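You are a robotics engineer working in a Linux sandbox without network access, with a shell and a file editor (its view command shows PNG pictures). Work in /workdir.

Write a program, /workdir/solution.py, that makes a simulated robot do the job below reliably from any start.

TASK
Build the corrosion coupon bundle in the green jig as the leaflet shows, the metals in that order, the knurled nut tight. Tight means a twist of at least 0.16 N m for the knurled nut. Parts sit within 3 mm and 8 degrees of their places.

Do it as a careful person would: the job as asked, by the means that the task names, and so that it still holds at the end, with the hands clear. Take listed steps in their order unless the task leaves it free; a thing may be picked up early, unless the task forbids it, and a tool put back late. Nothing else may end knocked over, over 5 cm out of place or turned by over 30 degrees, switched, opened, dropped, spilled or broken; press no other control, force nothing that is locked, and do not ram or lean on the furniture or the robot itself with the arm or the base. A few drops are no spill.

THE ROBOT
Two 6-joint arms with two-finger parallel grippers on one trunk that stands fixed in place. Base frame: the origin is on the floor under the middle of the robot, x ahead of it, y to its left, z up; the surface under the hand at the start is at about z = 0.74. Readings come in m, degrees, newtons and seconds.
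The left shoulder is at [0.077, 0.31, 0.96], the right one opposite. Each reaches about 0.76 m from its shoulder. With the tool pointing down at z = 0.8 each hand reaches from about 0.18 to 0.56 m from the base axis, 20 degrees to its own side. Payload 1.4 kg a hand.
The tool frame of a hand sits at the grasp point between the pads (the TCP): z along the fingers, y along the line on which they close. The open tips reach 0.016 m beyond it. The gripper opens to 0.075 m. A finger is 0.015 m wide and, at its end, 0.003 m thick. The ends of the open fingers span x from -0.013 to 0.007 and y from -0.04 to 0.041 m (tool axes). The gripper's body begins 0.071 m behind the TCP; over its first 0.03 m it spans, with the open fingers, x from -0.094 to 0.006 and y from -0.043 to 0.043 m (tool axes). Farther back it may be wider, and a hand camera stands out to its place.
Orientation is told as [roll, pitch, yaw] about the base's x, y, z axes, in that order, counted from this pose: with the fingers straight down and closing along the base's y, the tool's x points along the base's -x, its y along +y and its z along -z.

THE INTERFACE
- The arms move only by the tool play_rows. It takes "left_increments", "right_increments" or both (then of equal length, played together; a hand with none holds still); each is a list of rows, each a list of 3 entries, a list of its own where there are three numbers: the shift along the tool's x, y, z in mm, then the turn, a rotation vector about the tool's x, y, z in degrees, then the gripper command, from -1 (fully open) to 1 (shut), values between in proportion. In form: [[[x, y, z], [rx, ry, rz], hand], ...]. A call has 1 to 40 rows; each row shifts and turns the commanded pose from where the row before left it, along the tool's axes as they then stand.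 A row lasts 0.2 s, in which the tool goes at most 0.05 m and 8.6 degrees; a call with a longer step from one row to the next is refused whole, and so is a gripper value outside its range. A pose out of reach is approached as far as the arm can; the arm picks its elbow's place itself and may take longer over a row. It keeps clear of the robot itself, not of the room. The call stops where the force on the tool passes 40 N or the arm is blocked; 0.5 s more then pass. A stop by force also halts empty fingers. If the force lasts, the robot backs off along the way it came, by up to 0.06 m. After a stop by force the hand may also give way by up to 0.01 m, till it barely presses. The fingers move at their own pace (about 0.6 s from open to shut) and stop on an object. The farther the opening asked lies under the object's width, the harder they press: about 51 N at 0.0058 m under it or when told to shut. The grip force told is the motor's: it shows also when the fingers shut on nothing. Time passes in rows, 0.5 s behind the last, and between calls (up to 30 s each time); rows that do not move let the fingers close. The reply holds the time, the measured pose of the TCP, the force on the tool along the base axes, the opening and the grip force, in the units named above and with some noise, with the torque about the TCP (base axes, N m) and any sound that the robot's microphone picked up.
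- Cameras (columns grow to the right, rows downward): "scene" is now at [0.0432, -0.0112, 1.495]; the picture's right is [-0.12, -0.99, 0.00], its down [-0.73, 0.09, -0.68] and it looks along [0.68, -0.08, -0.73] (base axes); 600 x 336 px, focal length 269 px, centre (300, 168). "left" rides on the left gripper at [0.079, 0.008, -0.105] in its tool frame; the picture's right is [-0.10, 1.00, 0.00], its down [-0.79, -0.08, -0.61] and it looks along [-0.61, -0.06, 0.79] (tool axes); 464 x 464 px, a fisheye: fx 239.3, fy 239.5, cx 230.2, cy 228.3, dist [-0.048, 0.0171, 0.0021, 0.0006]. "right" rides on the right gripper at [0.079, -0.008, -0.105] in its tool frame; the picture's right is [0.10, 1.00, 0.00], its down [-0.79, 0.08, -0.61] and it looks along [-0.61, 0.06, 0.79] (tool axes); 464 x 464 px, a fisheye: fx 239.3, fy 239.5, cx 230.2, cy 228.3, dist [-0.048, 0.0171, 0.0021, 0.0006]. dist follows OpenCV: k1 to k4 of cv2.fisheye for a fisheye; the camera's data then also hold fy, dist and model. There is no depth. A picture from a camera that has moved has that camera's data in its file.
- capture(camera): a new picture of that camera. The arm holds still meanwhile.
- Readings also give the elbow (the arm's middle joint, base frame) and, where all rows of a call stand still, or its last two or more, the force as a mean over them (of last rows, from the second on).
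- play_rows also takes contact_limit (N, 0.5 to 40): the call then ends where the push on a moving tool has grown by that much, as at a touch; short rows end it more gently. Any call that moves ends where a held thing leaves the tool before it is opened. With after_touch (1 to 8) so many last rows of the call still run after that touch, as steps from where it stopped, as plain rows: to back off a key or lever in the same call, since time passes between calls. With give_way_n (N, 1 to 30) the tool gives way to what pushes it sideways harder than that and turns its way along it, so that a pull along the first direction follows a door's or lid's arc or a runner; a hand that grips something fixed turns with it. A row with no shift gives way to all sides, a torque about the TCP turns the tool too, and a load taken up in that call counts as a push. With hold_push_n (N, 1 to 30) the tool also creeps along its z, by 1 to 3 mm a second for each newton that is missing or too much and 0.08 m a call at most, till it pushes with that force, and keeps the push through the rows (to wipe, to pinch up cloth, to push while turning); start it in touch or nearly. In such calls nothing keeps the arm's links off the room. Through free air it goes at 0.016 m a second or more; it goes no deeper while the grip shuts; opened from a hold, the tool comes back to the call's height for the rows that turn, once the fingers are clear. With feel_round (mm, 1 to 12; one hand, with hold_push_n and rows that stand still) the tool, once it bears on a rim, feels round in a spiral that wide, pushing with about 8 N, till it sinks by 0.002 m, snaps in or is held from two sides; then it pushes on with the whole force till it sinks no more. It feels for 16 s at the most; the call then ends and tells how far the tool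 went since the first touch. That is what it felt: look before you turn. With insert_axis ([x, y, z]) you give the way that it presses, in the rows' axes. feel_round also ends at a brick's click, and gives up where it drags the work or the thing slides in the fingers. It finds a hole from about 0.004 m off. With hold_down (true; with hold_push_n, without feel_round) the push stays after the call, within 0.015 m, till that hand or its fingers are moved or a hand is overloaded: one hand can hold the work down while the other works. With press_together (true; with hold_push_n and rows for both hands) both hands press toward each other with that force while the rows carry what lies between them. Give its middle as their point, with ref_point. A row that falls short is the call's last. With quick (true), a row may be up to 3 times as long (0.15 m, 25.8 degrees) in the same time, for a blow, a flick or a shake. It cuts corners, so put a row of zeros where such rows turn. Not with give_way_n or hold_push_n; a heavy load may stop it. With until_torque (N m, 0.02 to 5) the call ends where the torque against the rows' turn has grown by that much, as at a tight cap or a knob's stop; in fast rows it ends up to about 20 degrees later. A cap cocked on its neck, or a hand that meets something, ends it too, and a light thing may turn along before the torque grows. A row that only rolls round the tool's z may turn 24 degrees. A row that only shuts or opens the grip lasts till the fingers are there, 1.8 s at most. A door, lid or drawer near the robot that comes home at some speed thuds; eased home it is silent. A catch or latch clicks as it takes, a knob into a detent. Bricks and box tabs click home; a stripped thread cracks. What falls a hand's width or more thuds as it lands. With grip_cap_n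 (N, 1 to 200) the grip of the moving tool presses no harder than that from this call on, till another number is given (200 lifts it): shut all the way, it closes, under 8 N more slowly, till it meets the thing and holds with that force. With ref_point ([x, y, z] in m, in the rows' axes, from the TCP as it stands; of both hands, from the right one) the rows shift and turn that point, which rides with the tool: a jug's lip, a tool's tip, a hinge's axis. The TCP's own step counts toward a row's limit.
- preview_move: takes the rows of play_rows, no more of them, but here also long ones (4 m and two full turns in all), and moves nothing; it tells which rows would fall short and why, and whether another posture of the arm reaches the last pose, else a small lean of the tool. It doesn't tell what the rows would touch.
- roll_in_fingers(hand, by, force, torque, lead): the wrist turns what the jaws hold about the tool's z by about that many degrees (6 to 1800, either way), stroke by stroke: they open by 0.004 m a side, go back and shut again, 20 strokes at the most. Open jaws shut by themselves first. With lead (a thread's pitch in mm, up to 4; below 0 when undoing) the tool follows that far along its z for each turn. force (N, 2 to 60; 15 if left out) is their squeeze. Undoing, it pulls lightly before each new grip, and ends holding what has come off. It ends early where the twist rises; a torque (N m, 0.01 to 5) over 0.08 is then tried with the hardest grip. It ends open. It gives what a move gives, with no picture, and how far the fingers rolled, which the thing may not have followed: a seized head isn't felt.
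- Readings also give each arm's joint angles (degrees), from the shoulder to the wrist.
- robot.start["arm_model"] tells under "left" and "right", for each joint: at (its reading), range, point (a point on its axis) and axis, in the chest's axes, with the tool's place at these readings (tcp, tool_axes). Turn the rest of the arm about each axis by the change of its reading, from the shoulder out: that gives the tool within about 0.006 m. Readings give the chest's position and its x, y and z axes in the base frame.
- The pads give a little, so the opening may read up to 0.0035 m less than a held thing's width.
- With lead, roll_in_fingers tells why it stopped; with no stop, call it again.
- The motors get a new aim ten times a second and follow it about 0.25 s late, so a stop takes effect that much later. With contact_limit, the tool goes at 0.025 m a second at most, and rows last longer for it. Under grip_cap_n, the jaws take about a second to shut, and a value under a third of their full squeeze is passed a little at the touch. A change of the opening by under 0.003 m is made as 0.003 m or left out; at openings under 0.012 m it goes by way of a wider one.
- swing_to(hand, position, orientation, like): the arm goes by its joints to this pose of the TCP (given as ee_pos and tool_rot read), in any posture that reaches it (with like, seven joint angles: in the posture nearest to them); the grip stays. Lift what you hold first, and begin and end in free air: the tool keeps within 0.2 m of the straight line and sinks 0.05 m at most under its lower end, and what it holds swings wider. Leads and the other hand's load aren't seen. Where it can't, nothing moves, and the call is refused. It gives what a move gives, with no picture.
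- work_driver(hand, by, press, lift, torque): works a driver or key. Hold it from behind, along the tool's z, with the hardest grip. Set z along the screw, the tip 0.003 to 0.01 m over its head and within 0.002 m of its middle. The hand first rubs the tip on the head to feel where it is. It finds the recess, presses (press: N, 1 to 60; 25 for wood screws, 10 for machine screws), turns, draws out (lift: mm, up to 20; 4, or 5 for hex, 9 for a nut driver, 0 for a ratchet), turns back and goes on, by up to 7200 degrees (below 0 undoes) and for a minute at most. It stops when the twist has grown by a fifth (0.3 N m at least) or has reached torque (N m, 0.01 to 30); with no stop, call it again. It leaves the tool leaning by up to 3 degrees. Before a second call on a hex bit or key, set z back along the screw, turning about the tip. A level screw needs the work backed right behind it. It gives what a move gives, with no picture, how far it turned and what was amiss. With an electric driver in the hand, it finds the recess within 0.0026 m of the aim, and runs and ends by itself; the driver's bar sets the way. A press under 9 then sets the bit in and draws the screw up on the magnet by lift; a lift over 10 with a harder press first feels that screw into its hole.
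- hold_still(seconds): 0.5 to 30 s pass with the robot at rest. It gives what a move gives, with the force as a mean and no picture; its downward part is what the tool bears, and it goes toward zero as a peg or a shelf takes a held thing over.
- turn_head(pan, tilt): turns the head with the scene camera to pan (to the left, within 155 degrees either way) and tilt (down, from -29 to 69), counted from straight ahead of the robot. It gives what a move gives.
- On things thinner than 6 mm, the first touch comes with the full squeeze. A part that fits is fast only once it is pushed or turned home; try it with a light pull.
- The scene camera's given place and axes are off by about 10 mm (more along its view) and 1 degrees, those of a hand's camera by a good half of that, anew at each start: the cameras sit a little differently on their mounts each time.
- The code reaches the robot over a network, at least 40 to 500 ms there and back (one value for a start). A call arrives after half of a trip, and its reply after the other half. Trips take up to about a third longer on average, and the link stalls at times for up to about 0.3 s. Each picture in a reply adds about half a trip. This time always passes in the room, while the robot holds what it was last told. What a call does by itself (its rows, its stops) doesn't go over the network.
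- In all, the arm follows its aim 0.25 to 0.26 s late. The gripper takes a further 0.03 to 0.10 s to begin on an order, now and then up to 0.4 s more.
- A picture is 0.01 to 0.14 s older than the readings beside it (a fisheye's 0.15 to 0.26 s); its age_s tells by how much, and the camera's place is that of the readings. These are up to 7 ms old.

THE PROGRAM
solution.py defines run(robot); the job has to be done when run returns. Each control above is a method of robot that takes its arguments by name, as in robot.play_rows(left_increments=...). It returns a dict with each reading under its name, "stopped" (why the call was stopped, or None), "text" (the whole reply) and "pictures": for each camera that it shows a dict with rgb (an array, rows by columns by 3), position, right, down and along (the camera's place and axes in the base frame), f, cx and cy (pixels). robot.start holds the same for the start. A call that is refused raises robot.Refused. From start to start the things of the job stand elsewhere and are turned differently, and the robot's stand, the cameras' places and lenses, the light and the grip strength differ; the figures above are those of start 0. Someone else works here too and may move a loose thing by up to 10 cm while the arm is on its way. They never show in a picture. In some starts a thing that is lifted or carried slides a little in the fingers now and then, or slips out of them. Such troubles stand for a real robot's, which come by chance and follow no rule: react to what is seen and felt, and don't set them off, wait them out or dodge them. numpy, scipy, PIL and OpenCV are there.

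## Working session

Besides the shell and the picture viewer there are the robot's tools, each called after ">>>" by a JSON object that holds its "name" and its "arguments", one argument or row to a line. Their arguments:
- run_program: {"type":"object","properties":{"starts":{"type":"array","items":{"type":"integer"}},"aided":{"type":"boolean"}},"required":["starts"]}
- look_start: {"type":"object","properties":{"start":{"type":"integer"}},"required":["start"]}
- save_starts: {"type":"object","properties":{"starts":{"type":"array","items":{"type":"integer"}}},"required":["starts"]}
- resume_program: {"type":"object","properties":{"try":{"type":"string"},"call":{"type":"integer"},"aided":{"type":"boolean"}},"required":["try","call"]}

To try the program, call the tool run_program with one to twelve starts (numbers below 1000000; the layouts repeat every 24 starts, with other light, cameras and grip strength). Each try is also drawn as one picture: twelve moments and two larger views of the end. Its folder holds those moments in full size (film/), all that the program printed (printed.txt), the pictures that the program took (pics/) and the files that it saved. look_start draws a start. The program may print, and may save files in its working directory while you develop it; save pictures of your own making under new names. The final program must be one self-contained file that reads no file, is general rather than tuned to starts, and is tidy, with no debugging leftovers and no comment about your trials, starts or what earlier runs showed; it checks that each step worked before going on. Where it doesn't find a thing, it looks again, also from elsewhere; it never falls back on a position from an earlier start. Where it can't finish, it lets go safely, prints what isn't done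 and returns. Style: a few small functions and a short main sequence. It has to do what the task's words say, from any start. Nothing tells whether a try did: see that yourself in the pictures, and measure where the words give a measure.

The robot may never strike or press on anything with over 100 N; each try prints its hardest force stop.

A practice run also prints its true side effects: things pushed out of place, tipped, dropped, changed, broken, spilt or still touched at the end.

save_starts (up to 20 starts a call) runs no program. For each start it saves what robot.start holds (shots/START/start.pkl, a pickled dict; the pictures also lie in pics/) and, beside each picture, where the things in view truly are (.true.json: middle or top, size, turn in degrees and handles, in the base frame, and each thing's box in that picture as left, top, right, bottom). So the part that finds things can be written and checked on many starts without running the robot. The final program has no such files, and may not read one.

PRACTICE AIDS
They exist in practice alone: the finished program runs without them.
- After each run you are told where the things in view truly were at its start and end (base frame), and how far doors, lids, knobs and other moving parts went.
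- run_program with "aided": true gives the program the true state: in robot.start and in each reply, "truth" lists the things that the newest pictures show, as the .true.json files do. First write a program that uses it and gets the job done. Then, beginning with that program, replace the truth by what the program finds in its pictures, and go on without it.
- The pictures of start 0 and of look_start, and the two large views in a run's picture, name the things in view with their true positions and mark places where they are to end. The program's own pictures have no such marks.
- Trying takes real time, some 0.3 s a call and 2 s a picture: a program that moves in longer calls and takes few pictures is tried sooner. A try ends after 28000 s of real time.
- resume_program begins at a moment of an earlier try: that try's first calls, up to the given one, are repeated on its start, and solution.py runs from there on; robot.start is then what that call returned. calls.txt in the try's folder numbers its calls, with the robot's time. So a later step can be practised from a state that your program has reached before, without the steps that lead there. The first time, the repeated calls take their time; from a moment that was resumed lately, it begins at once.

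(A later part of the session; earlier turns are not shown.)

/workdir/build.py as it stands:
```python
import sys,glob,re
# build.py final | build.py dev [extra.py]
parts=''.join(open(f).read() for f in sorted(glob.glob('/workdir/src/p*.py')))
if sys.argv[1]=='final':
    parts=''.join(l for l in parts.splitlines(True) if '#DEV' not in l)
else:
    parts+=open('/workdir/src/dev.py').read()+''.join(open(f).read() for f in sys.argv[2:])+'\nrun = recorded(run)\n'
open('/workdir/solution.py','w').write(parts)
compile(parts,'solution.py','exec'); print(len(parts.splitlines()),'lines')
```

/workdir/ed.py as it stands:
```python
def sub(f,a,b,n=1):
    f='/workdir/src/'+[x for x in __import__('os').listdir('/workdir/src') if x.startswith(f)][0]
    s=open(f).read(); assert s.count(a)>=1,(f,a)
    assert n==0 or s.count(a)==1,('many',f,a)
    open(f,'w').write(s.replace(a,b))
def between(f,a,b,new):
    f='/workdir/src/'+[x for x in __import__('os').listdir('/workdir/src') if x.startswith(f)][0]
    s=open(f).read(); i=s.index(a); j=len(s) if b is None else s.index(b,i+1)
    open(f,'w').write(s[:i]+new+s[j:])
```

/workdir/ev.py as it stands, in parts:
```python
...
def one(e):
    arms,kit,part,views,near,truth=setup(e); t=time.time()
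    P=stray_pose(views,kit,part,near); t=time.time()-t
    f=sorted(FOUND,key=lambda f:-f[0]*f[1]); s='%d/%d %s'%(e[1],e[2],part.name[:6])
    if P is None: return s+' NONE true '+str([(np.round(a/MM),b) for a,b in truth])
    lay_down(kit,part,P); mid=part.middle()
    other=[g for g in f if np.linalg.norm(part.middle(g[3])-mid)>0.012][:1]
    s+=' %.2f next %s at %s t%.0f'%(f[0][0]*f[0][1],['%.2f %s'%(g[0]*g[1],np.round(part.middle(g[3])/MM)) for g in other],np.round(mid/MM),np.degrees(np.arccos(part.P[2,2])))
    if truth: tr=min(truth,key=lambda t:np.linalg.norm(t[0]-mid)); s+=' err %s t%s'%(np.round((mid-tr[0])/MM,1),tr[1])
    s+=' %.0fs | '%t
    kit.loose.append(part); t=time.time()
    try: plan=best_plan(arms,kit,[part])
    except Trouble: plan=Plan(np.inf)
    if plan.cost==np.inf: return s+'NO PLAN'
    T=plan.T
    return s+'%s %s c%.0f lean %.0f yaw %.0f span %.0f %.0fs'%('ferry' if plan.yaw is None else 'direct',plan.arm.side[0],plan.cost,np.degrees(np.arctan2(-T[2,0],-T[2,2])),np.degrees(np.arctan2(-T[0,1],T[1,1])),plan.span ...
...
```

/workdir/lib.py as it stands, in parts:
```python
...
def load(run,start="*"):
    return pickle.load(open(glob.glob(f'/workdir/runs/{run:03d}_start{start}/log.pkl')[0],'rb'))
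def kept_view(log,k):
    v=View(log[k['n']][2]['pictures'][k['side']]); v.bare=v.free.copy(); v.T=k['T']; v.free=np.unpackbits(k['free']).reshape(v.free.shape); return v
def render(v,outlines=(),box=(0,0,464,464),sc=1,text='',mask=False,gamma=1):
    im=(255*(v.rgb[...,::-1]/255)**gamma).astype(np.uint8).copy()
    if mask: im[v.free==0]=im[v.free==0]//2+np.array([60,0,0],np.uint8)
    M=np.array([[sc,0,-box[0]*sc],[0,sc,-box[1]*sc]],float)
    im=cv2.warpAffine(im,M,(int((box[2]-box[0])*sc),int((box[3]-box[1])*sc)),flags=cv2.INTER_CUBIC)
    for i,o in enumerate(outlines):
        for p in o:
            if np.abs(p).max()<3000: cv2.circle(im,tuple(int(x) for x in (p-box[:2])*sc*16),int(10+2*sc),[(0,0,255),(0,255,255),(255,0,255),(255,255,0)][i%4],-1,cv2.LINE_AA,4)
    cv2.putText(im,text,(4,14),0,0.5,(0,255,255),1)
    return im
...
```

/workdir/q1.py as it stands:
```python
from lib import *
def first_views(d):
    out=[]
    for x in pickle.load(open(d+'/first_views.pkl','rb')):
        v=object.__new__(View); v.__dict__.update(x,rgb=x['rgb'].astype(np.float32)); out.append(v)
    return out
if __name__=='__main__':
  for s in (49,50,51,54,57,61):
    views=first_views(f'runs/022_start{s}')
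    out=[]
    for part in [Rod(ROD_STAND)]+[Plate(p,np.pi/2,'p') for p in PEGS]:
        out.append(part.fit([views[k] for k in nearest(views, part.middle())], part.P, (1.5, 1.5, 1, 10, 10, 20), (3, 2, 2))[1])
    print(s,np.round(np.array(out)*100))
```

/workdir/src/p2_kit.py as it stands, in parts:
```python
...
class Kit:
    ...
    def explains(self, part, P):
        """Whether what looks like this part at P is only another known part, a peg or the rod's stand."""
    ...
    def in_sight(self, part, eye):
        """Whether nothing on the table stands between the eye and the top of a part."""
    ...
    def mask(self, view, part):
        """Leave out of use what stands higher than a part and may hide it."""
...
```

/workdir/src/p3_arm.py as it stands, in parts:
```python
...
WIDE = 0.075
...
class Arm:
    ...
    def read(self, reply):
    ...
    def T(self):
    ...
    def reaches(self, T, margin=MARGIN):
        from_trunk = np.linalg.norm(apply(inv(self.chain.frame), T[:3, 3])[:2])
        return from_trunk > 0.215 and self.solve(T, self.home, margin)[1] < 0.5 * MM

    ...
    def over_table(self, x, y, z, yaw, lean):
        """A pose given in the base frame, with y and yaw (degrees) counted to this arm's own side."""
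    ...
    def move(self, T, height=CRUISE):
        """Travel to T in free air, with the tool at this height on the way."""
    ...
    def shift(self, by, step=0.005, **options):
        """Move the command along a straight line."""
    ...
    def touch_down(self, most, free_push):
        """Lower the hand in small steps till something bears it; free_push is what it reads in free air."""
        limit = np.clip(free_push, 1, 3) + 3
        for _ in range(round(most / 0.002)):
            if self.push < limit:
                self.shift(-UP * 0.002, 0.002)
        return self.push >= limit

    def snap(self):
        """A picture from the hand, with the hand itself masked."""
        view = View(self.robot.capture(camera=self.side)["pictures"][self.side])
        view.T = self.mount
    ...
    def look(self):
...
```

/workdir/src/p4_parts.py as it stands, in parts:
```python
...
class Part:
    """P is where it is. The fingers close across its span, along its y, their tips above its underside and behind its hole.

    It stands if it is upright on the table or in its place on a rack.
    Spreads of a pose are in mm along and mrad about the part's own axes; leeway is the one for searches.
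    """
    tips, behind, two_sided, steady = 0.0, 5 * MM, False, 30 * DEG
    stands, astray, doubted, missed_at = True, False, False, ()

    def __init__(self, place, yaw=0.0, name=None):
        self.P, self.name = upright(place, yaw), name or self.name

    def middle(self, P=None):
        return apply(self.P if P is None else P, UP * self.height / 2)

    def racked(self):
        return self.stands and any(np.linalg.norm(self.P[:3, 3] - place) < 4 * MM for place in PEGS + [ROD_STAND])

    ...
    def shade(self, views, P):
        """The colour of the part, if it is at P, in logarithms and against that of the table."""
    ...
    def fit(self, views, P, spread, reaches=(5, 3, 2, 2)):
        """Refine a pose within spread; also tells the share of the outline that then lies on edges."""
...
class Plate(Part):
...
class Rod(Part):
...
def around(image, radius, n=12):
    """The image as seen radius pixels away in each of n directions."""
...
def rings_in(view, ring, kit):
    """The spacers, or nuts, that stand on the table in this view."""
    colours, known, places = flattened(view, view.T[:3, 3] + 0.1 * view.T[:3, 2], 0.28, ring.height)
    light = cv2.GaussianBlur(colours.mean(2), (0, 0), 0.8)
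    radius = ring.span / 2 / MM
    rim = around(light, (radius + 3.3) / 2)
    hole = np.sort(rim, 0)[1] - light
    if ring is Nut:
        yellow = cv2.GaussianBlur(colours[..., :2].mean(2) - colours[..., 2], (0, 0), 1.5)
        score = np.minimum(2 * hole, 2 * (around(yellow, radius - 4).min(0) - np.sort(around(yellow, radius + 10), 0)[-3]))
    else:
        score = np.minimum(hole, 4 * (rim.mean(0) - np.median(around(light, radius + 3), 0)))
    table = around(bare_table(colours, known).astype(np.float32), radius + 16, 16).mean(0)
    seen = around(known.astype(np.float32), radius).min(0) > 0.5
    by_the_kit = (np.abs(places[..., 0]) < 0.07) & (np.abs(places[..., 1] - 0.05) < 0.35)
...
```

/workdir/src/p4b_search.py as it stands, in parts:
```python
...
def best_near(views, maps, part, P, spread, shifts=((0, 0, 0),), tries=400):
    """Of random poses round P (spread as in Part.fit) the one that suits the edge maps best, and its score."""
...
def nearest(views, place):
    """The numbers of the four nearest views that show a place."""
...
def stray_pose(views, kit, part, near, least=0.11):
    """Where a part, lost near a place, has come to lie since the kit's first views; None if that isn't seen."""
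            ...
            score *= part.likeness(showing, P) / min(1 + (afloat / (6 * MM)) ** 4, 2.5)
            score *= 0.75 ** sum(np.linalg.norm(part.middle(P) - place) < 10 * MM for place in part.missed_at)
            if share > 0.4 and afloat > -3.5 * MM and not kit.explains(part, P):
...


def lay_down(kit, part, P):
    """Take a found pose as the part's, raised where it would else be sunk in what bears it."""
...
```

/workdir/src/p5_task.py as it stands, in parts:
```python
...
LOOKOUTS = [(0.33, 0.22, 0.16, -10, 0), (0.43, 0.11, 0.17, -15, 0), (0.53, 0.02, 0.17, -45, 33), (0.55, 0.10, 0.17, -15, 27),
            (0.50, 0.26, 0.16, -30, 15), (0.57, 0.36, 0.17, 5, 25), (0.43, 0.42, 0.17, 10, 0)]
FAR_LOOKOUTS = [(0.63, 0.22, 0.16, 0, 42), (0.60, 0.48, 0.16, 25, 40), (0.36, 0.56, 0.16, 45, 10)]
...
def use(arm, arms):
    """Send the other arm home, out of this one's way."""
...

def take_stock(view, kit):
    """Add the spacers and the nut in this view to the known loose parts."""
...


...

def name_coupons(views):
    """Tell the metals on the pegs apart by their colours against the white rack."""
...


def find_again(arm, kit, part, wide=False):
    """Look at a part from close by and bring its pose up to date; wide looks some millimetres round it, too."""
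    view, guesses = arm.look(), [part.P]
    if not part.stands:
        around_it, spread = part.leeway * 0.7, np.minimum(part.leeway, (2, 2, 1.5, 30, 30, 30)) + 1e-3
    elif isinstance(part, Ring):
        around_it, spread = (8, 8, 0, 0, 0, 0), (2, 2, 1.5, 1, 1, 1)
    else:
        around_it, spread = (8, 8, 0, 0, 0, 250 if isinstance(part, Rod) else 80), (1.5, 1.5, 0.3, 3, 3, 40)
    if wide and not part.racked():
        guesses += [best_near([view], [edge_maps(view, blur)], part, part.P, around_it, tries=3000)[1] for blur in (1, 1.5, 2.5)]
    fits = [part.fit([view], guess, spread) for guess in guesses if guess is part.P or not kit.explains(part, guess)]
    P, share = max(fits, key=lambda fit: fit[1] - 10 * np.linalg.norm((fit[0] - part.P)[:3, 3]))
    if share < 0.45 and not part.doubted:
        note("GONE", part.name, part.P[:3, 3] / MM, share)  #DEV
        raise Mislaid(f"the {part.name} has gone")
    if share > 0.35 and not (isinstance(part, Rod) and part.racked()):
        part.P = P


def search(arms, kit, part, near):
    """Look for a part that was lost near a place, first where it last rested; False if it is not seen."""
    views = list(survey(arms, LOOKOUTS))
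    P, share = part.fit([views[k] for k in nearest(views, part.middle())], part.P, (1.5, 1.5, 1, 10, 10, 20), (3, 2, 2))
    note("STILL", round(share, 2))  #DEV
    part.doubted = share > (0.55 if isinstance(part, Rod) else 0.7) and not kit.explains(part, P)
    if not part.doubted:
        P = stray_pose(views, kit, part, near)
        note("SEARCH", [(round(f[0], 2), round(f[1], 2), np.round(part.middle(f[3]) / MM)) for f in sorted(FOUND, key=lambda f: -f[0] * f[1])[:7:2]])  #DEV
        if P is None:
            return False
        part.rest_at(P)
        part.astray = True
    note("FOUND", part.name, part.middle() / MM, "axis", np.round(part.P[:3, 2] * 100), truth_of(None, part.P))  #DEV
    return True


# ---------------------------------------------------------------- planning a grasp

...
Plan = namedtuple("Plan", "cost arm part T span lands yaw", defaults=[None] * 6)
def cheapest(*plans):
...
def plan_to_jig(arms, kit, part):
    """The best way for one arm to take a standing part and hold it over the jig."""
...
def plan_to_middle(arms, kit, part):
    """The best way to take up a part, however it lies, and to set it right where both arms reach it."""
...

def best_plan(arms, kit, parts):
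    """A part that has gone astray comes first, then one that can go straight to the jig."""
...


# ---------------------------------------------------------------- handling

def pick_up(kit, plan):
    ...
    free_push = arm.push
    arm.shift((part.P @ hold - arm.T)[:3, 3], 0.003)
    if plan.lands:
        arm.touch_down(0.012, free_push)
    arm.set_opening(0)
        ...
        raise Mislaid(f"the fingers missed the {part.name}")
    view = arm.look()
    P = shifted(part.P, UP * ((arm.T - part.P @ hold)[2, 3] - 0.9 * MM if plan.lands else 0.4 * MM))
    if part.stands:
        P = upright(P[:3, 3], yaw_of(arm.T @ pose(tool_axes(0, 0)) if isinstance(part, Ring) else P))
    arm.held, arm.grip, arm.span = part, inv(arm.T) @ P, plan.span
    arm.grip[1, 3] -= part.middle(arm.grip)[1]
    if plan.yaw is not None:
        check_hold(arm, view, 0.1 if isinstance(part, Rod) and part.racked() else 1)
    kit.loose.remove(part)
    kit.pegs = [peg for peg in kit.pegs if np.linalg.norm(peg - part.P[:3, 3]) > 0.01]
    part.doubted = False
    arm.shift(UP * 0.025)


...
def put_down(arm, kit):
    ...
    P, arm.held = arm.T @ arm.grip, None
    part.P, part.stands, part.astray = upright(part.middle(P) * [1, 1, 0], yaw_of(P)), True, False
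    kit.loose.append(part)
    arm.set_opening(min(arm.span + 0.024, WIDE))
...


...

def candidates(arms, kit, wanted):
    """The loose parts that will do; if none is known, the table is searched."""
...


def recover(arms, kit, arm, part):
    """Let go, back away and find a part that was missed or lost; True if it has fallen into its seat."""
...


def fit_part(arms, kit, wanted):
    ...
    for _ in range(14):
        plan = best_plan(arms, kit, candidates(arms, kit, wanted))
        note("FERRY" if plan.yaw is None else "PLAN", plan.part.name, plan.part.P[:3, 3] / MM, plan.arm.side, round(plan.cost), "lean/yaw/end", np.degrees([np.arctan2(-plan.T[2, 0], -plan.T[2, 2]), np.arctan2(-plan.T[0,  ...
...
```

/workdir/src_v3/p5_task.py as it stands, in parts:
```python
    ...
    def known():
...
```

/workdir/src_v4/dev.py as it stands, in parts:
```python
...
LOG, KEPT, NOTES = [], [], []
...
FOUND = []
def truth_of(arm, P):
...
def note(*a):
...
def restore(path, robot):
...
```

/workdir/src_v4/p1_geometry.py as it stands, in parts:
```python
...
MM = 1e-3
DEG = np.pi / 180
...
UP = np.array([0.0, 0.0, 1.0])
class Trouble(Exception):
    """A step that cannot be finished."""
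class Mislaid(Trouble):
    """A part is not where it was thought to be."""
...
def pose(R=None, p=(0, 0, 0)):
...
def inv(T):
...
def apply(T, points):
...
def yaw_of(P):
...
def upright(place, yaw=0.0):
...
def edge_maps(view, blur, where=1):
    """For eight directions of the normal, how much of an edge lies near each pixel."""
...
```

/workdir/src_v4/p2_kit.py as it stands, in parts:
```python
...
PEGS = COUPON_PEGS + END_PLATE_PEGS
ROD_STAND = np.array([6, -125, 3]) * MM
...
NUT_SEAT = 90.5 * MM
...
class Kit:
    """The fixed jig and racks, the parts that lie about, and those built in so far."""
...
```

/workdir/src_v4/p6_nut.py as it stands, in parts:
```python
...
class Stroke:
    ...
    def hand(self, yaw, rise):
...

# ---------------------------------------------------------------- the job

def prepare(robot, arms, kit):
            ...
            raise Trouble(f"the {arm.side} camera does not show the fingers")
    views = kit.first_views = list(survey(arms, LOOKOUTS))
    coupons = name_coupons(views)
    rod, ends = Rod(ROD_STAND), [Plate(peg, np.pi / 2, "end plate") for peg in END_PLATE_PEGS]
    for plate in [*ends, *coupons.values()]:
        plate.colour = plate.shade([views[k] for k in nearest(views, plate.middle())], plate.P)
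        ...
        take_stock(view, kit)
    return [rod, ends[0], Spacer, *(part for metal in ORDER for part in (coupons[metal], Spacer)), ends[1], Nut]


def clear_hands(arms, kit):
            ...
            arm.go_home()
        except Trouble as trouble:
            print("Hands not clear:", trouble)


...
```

```bash
cd /workdir && export OMP_NUM_THREADS=1 && python - <<'E'
from ed import *
sub('p3','''        from_trunk = np.linalg.norm(apply(inv(self.chain.frame), T[:3, 3])[:2])
        return from_trunk > 0.215 and self.solve''','''        from_trunk = np.linalg.norm(apply(inv(self.chain.frame) @ T, [0 * UP, self.mount[:3, 3]])[:, :2], axis=1)
        return (from_trunk > (0.21, 0.15)).all() and self.solve''')
sub('p3','''                self.shift(-UP * 0.002, 0.002)
        return self.push >= limit
''','''                self.shift(-UP * 0.002, 0.002)
        touches = self.push >= limit
        if self.push > limit + 12:
            self.shift(UP * 0.001)
        return touches
''')
sub('p4_','stands, astray, doubted, missed_at = True, False, False, ()','stands, astray, missed_at = True, False, ()')
sub('p4_','''    def racked(self):''','''    def misses(self, P):
        """How often it has been missed at about this pose."""
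        return sum(np.linalg.norm(self.middle(P) - place) < 10 * MM for place in self.missed_at)

    def racked(self):''')
sub('p4b','''0.75 ** sum(np.linalg.norm(part.middle(P) - place) < 10 * MM for place in part.missed_at)''','0.75 ** part.misses(P)')
sub('p4_','''        score = np.minimum(2 * hole, 2 * (around(yellow, radius - 4).min(0) - np.sort(around(yellow, radius + 10), 0)[-3]))
''','''        face = np.maximum(*(around(image, radius - 4).min(0) - np.sort(around(image, radius + 10), 0)[-3] for image in (yellow, light)))
        score = 2 * np.minimum(hole, face)
''')
between('p5','def take_stock','def name_coupons','''def enlist(kit, part, views):
    part.colour = part.shade([views[k] for k in nearest(views, part.middle())], part.P)
    kit.loose.append(part)


def take_stock(views, kit):
    """Add the spacers and the nut to the known loose parts: what one view shows and the others bear out."""
    for view, ring in product(views, (Spacer, Nut)):
        for part in rings_in(view, ring, kit):
            if all(np.linalg.norm((part.P - known.P)[:2, 3]) > 12 * MM for known in kit.loose):
                others = [other for other in views if other is not view and kit.in_sight(part, other.T[:3, 3])]
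                others = [others[k] for k in nearest(others, part.middle())[:2]]
                P, share = part.fit(others + [view], part.P, (1.5, 1.5, 0.3, 1, 1, 1), (2, 2))
                note("stock", part.name, part.P[:3, 3] / MM, len(others), round(share, 2))  #DEV
                if share > 0.6:
                    part.P = P
                    enlist(kit, part, views)


def survey(arms, lookouts):
    """Look the table over from these places with either hand."""
    views = []
    for arm, lookout in product(arms, lookouts):
        arm.opening = WIDE
        use(arm, arms).move(arm.over_table(*lookout))
        views.append(arm.look())
    return views


''')
between('p5','def find_again','# ---------------------------------------------------------------- planning','''def find_again(arm, kit, part, wide=False):
    """Look at a part from close by and bring its pose up to date; wide looks some millimetres round it, too."""
    view, guesses = arm.look(), [part.P]
    kit.mask(view, part)
    spread = (0.7, 0.7, 0.7, 3, 3, 3) if not part.stands else (2, 2, 1.5, 1, 1, 1) if isinstance(part, Ring) else (1.5, 1.5, 0.3, 3, 3, 40)
    if wide and part.stands and not part.racked():
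        around_it = (8, 8, 0, 0, 0, {Rod: 250, Plate: 80}.get(type(part), 0))
        guesses += [best_near([view], [edge_maps(view, blur)], part, part.P, around_it, tries=3000)[1] for blur in (1, 1.5, 2.5)]
    fits = [part.fit([view], guess, spread) for guess in guesses if guess is part.P or not kit.explains(part, guess)]
    P, share = max(fits, key=lambda fit: fit[1] - 15 * np.linalg.norm((fit[0] - part.P)[:3, 3]))
    if share < 0.35 and not part.misses(part.P):
        note("GONE", part.name, part.P[:3, 3] / MM, share)  #DEV
        raise Mislaid(f"the {part.name} has gone")
    if share > 0.4 and not (isinstance(part, Rod) and part.racked()):
        part.P = P


def search(arms, kit, part, near):
    """Look for a part that was lost near a place, also where it last rested; False if it is not seen."""
    views = survey(arms, LOOKOUTS)
    part.missed_at += (part.middle(),)
    old, share = part.fit([views[k] for k in nearest(views, part.middle())], part.P, (1.5, 1.5, 1, 10, 10, 20), (3, 2, 2))
    note("STILL", round(share, 2))  #DEV
    still = share > 0.62 and not kit.explains(part, old)
    P = stray_pose(views, kit, part, near, 0.11 + 0.25 * still / part.misses(part.P))
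    note("SEARCH", *["%.2f %s" % (f[0] * f[1], np.round(part.middle(f[3]) / MM)) for f in sorted(FOUND, key=lambda f: -f[0] * f[1])[:7:2]])  #DEV
    if P is None and not still:
        return False
    lay_down(kit, part, old if P is None else P)
    part.astray = True
    note("FOUND", part.name, part.middle() / MM, "axis", np.round(part.P[:3, 2] * 100), truth_of(None, part.P))  #DEV
    return True


''')
between('p5','def best_plan','# ---------------------------------------------------------------- handling','''def best_plan(arms, kit, wanted):
    """A part that has gone astray comes first, then one that can go straight to the jig; failing both, look further."""
    for lookouts in ([], LOOKOUTS + FAR_LOOKOUTS):
        take_stock(survey(arms, lookouts), kit)
        parts = [part for part in kit.loose if wanted in (part, type(part))]
        for group, planner in product(([part for part in parts if part.astray], parts), (plan_to_jig, plan_to_middle)):
            plan = cheapest(*(planner(arms, kit, part) for part in group))
            if plan.cost < np.inf:
                return plan
    raise Trouble(f"no {wanted.name} was found where the fingers can take it")


''')
between('p5','def candidates','def recover','')
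sub('p5','best_plan(arms, kit, candidates(arms, kit, wanted))','best_plan(arms, kit, wanted)')
sub('p5','''    arm.shift((part.P @ hold - arm.T)[:3, 3], 0.003)
    if plan.lands:
        arm.touch_down(0.012, free_push)''','''    arm.shift((part.P @ hold - arm.T)[:3, 3] + UP * 0.002 * plan.lands, 0.003)
    if plan.lands:
        arm.touch_down(0.014, free_push)''')
sub('p5','''    part.doubted = False
''','')
sub('p5','''    part.P, part.stands, part.astray = upright(part.middle(P) * [1, 1, 0], yaw_of(P)), True, False
''','''    lay_down(kit, part, upright(part.middle(P) * [1, 1, 0], yaw_of(P)) if abs(P[2, 2]) > 0.5 else P)
    part.astray, part.missed_at = not part.stands, ()
''')
sub('p6','''    views = kit.first_views = list(survey(arms, LOOKOUTS))''','''    views = kit.first_views = survey(arms, LOOKOUTS)''')
between('p6','    for plate in [*ends','    return [rod','''    for part in [rod, *ends, *coupons.values()]:
        enlist(kit, part, views)
    take_stock(views, kit)
''')
s=open('ev.py').read()
s=s.replace("try: plan=best_plan(arms,kit,[part])\n    except Trouble: plan=Plan(np.inf)","plan=plan_to_jig(arms,kit,part)\n    if plan.cost==np.inf: plan=plan_to_middle(arms,kit,part)")
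open('ev.py','w').write(s)
E
cat > q2.py <<'E'
from lib import *
import sys
def one(d):
    try: log,kept=pickle.load(open(d+'/log.pkl','rb'))
    except Exception: return d+' no log'
    if 'pictures' not in log[0][2] or not kept or 'free' not in kept[0]: return d+' skip'
    ks=[k for k in kept if k['width']>0.07 and k['n']<=42 and k['outlines']][-14:]
    views=[kept_view(log,k) for k in ks]
    kit=Kit(); kit.loose=[Rod(ROD_STAND)]+[Plate(p,np.pi/2,'x') for p in PEGS]; NOTES.clear()
    take_stock(views,kit)
    return d+' %d views, %d spacers %d nuts\n   '%(len(views),sum(isinstance(p,Spacer) for p in kit.loose),sum(isinstance(p,Nut) for p in kit.loose))+' | '.join(n[11:12]+n[n.index('[',3):] for n in NOTES if 'stock' in n)
from multiprocessing import Pool
cv2.setNumThreads(1)
with Pool(2) as p:
    for r in p.imap(one,sorted(glob.glob('runs/021*')+glob.glob('runs/022*'))): print(r,flush=True)
E
time python q2.py
```

```text
runs/021_start49 14 views, 6 spacers 1 nuts
   s[-93.8  10.9  -0. ] 2 0.95 | s[-77.3 -85.8   0. ] 2 0.91 | s[ 88.5 330.2  -0. ] 2 0.96 | s[127.3   7.9   0. ] 2 0.92 | s[129.6 -72.4  -0.1] 2 0.93 | s[  16.1 -467.4    0.1] 2 0.83 | k[-107.  -283.8   -0. ] 2 0.88
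runs/021_start50 14 views, 6 spacers 1 nuts
   s[-163.9  343.9   -0. ] 2 0.79 | s[-153.2  105.2    0. ] 2 0.93 | s[ 13.5 469.4   0. ] 2 0.9 | s[82.7 50.9 -0. ] 2 0.92 | k[-126.9 -162.8    0.1] 2 0.9 | s[  60.2 -345.7    0. ] 2 0.95 | s[ 144.6 -286.3   -0. ] 2 0.93
runs/021_start51 14 views, 6 spacers 1 nuts
   s[-141.    11.6    0. ] 2 0.96 | s[-114.2  184.8    0. ] 2 0.91 | s[-89.2 -28.3  -0. ] 2 0.94 | s[-41.6  62.2  -0. ] 2 0.88 | s[ 154.4 -218.    -0. ] 2 0.72 | k[272.1 138.6  -0. ] 2 0.34 | s[-139.2 -293.3    0.1] 2 0.95 | k[-204.7 -240.    -0.1] 2 0.86
runs/021_start54 14 views, 6 spacers 1 nuts
   s[-154.6  266.     0.1] 2 0.95 | s[-101.    17.4    0.1] 2 0.88 | s[108.5 313.5   0. ] 2 0.89 | s[  87.3 -115.9   -0. ] 2 0.89 | s[111.7   4.5  -0. ] 2 0.88 | s[184.3  82.9   0. ] 2 0.89 | k[ -57.8 -393.6    0.1] 2 0.82
runs/021_start57 14 views, 6 spacers 1 nuts
   s[-74.9 406.9  -0. ] 2 0.9 | s[ -7.5 445.4  -0. ] 2 0.88 | s[132.2  94.6  -0. ] 2 0.93 | s[161.2 -90.6   0.2] 2 0.93 | k[-181.1 -114.9   -0.1] 2 0.87 | s[ 177.2 -147.7   -0. ] 2 0.9 | s[ 128.8 -288.2   -0. ] 2 0.92
runs/021_start61 14 views, 6 spacers 1 nuts
   s[-188.3  289.8    0. ] 2 0.83 | s[-83.6 368.1   0.1] 2 0.91 | s[-61.1 -57.2  -0. ] 2 0.9 | s[ 85.4 386.1   0.1] 2 0.93 | s[  6.3 -74.2   0.2] 2 0.79 | s[81.3 46.6 -0.1] 2 0.93 | k[ 271.7 -231.4   -0. ] 2 0.85
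runs/021_start62 14 views, 6 spacers 1 nuts
   s[-105.2  220.     0.1] 2 0.85 | s[ 98.7 125.8   0. ] 2 0.93 | s[ 82.8 284.5   0. ] 2 0.92 | s[-119.1 -256.3    0. ] 2 0.9 | k[ 130.1 -143.3   -0. ] 2 0.88 | s[116.6 -99.1  -0. ] 2 0.92 | s[  79.3 -303.5   -0. ] 2 0.92
runs/021_start67 14 views, 6 spacers 1 nuts
   s[-130.3  367.1   -0.1] 2 0.54 | s[-131.5  371.1    0.1] 2 0.72 | s[-99.   44.5  -0.1] 2 0.54 | s[-36.1  67.2   0. ] 2 0.87 | s[134.3 111.   -0. ] 2 0.86 | s[-99.3  45.5  -0.1] 2 0.92 | s[111.9 -30.8   0. ] 2 0.77 | k[ 125.2 -122.7    0. ] 2 0.94 | s[ 116.8 -390.9    0. ] 2 0.89
runs/022_start49 14 views, 6 spacers 1 nuts
   s[-93.9  10.9   0. ] 2 0.95 | s[-77.1 -85.8  -0. ] 2 0.9 | s[ 88.5 330.   -0. ] 2 0.96 | s[127.3   7.7  -0. ] 2 0.93 | s[129.4 -72.2  -0.1] 2 0.94 | s[  16.1 -467.    -0. ] 2 0.9 | k[-107.2 -283.6   -0. ] 2 0.9
runs/022_start50 14 views, 6 spacers 1 nuts
   s[-163.9  343.7   -0. ] 2 0.85 | s[-153.1  105.     0. ] 2 0.93 | s[ 13.5 469.4   0. ] 2 0.93 | s[82.5 50.8 -0. ] 2 0.92 | k[-127.  -162.7    0.2] 2 0.94 | s[  60.3 -345.7   -0. ] 2 0.95 | s[ 144.8 -286.1   -0. ] 2 0.95
runs/022_start51 14 views, 6 spacers 1 nuts
   s[-141.1   11.8   -0. ] 2 0.94 | s[-114.2  184.9    0. ] 2 0.91 | s[-89.1 -28.4  -0.1] 2 0.93 | s[-41.5  62.1  -0. ] 2 0.83 | s[ 154.6 -217.9   -0.1] 2 0.72 | k[271.7 138.9  -0. ] 2 0.32 | s[-139.2 -293.4    0. ] 2 0.94 | k[-204.7 -240.    -0. ] 2 0.86
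runs/022_start54 14 views, 6 spacers 1 nuts
   s[-154.6  265.5    0. ] 2 0.93 | s[-101.    17.4    0.1] 2 0.87 | s[108.4 313.4   0. ] 2 0.91 | s[111.5   4.5  -0. ] 2 0.92 | s[184.2  83.   -0. ] 2 0.9 | k[ -57.9 -393.4    0.1] 2 0.83 | s[  87.  -115.6    0. ] 2 0.92
runs/022_start57 14 views, 6 spacers 1 nuts
   s[-75.2 407.1  -0. ] 2 0.91 | s[ -7.3 445.6  -0. ] 2 0.89 | s[132.8  94.4  -0.1] 2 0.91 | s[162.3 -92.2  -0.1] 2 0.92 | k[-181.2 -114.9   -0.1] 2 0.86 | s[ 177.3 -148.    -0. ] 2 0.91 | s[ 128.9 -288.2    0. ] 2 0.92
runs/022_start61 14 views, 6 spacers 1 nuts
   s[-188.2  290.3    0. ] 2 0.81 | s[-83.6 368.   -0. ] 2 0.91 | s[-61.  -56.8  -0. ] 2 0.86 | s[ 85.6 386.1   0. ] 2 0.96 | s[81.4 46.4 -0.1] 2 0.94 | s[  6.5 -74.5   0.2] 2 0.81 | k[ 271.5 -231.3   -0.1] 2 0.87
real	0m41.164s
user	1m16.928s
sys	0m3.681s
```

```bash
cd /workdir && export OMP_NUM_THREADS=1 && grep -hE "NUT|TOP|tighten" runs/020_start*/notes.txt | cut -c1-200; python - <<'E'
from ed import *
between('p6','    view = arm.look()\n    P, share = nut.fit','# ---------------------------------------------------------------- the job','''    view = arm.look()
    P, share = nut.fit([view], upright(UP * NUT_SEAT), (1, 1, 1, 5, 5, 1))
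    note("NUT", twist, P[:3, 3] / MM, share, truth_of(arm, P))  #DEV
    top, seen = kit.built[-2].fit([view], upright(kit.built[-2].P[2, 3] * UP), (1, 1, 1, 5, 5, 50))  #DEV
    note("TOP", top[:3, 3] / MM, yaw_of(top) / DEG, seen)  #DEV
    if twist < 0.2:
        raise Trouble("the nut did not come tight")
    if share < 0.5 or P[2, 3] > NUT_SEAT + 2.5 * MM:
        raise Trouble("the nut is not seen to sit on the end plate")


''')
sub('p6','''        except Trouble as trouble:
            print("Hands''','''        except (Trouble, arm.robot.Refused) as trouble:
            print("Hands''')
sub('p6','''    except Trouble as trouble:
        note("TROUBLE"''','''    except (Trouble, robot.Refused) as trouble:
        note("TROUBLE"''')
E
python - <<'E'
from lib import *
arms,kit,steps,w=restore('runs/022_start61/cp_42.pkl',None)
for part in kit.loose:
    if isinstance(part,Ring):
        plan=plan_to_jig(arms,kit,part)
        if plan.cost==np.inf: plan=plan_to_middle(arms,kit,part)
        T=plan.T; print(part.name,part.P[:3,3]/MM,plan.cost,plan.yaw, T is not None and np.degrees(np.arctan2(-T[2,0],-T[2,2])),plan.lands)
E
python build.py dev
```

```text
[559] tighten 2.4 0.07 0.04 23.8 0.7
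[560] tighten 2.8 0.16 0.04 23.8 0.2
[561] tighten 3.2 0.21 0.04 23.8 0.3
[562] tighten 3.6 0.2 0.04 23.8 1.7
[563] tighten 4.0 0.25 0.04 23.8 0.8
[564] tighten 4.4 0.28 0.04 23.8 -0.2
[567] NUT 0.2825 [ 0.2 -0.5 90. ] 0.8939393939393939 true-est knurl [-0.2  0.5  0.5] tilt 0
[567] TOP [ 0.3  0.5 86. ] 0.3305629152166311 0.7128712871287128
[504] tighten 2.4 0.05 0.03 23.2 2.5
[505] tighten 2.8 0.1 0.03 23.2 0.9
[506] tighten 3.2 0.15 0.03 23.2 1.7
[507] tighten 3.6 0.17 0.03 23.2 1.0
[508] tighten 4.0 0.18 0.03 23.2 0.2
[509] tighten 4.4 0.22 0.03 23.2 2.0
[510] tighten 4.8 0.25 0.03 23.2 0.7
[511] tighten 5.2 0.28 0.03 23.2 0.0
[514] NUT 0.27749999999999997 [ 0.4  0.1 90.1] 0.8787878787878788 true-est knurl [-0.4 -0.1  0.4] tilt 0
[514] TOP [ 0.5 -0.1 85.9] 0.23581775274035036 0.41228070175438597
spacer [-188.2  290.3    0. ] 18.6408335029656 0.5235987755982987 18.0 True
spacer [-83.6 368.   -0. ] 33.63879429918008 -0.7853981633974483 32.99999999999999 True
spacer [-61.  -56.8  -0. ] 20.100933392191575 0.5235987755982987 18.0 True
spacer [ 85.6 386.1   0. ] 33.355644769102575 -0.7853981633974483 32.99999999999999 True
spacer [81.4 46.4 -0.1] 22.270986268710455 0.5235987755982987 20.999999999999996 True
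spacer [  6.5 -74.5   0.2] 28.605873289417147 0.5235987755982987 11.999999999999998 True
knurled nut [ 271.5 -231.3   -0.1] 64.21528597071594 None 55.0 True
1752 lines
```

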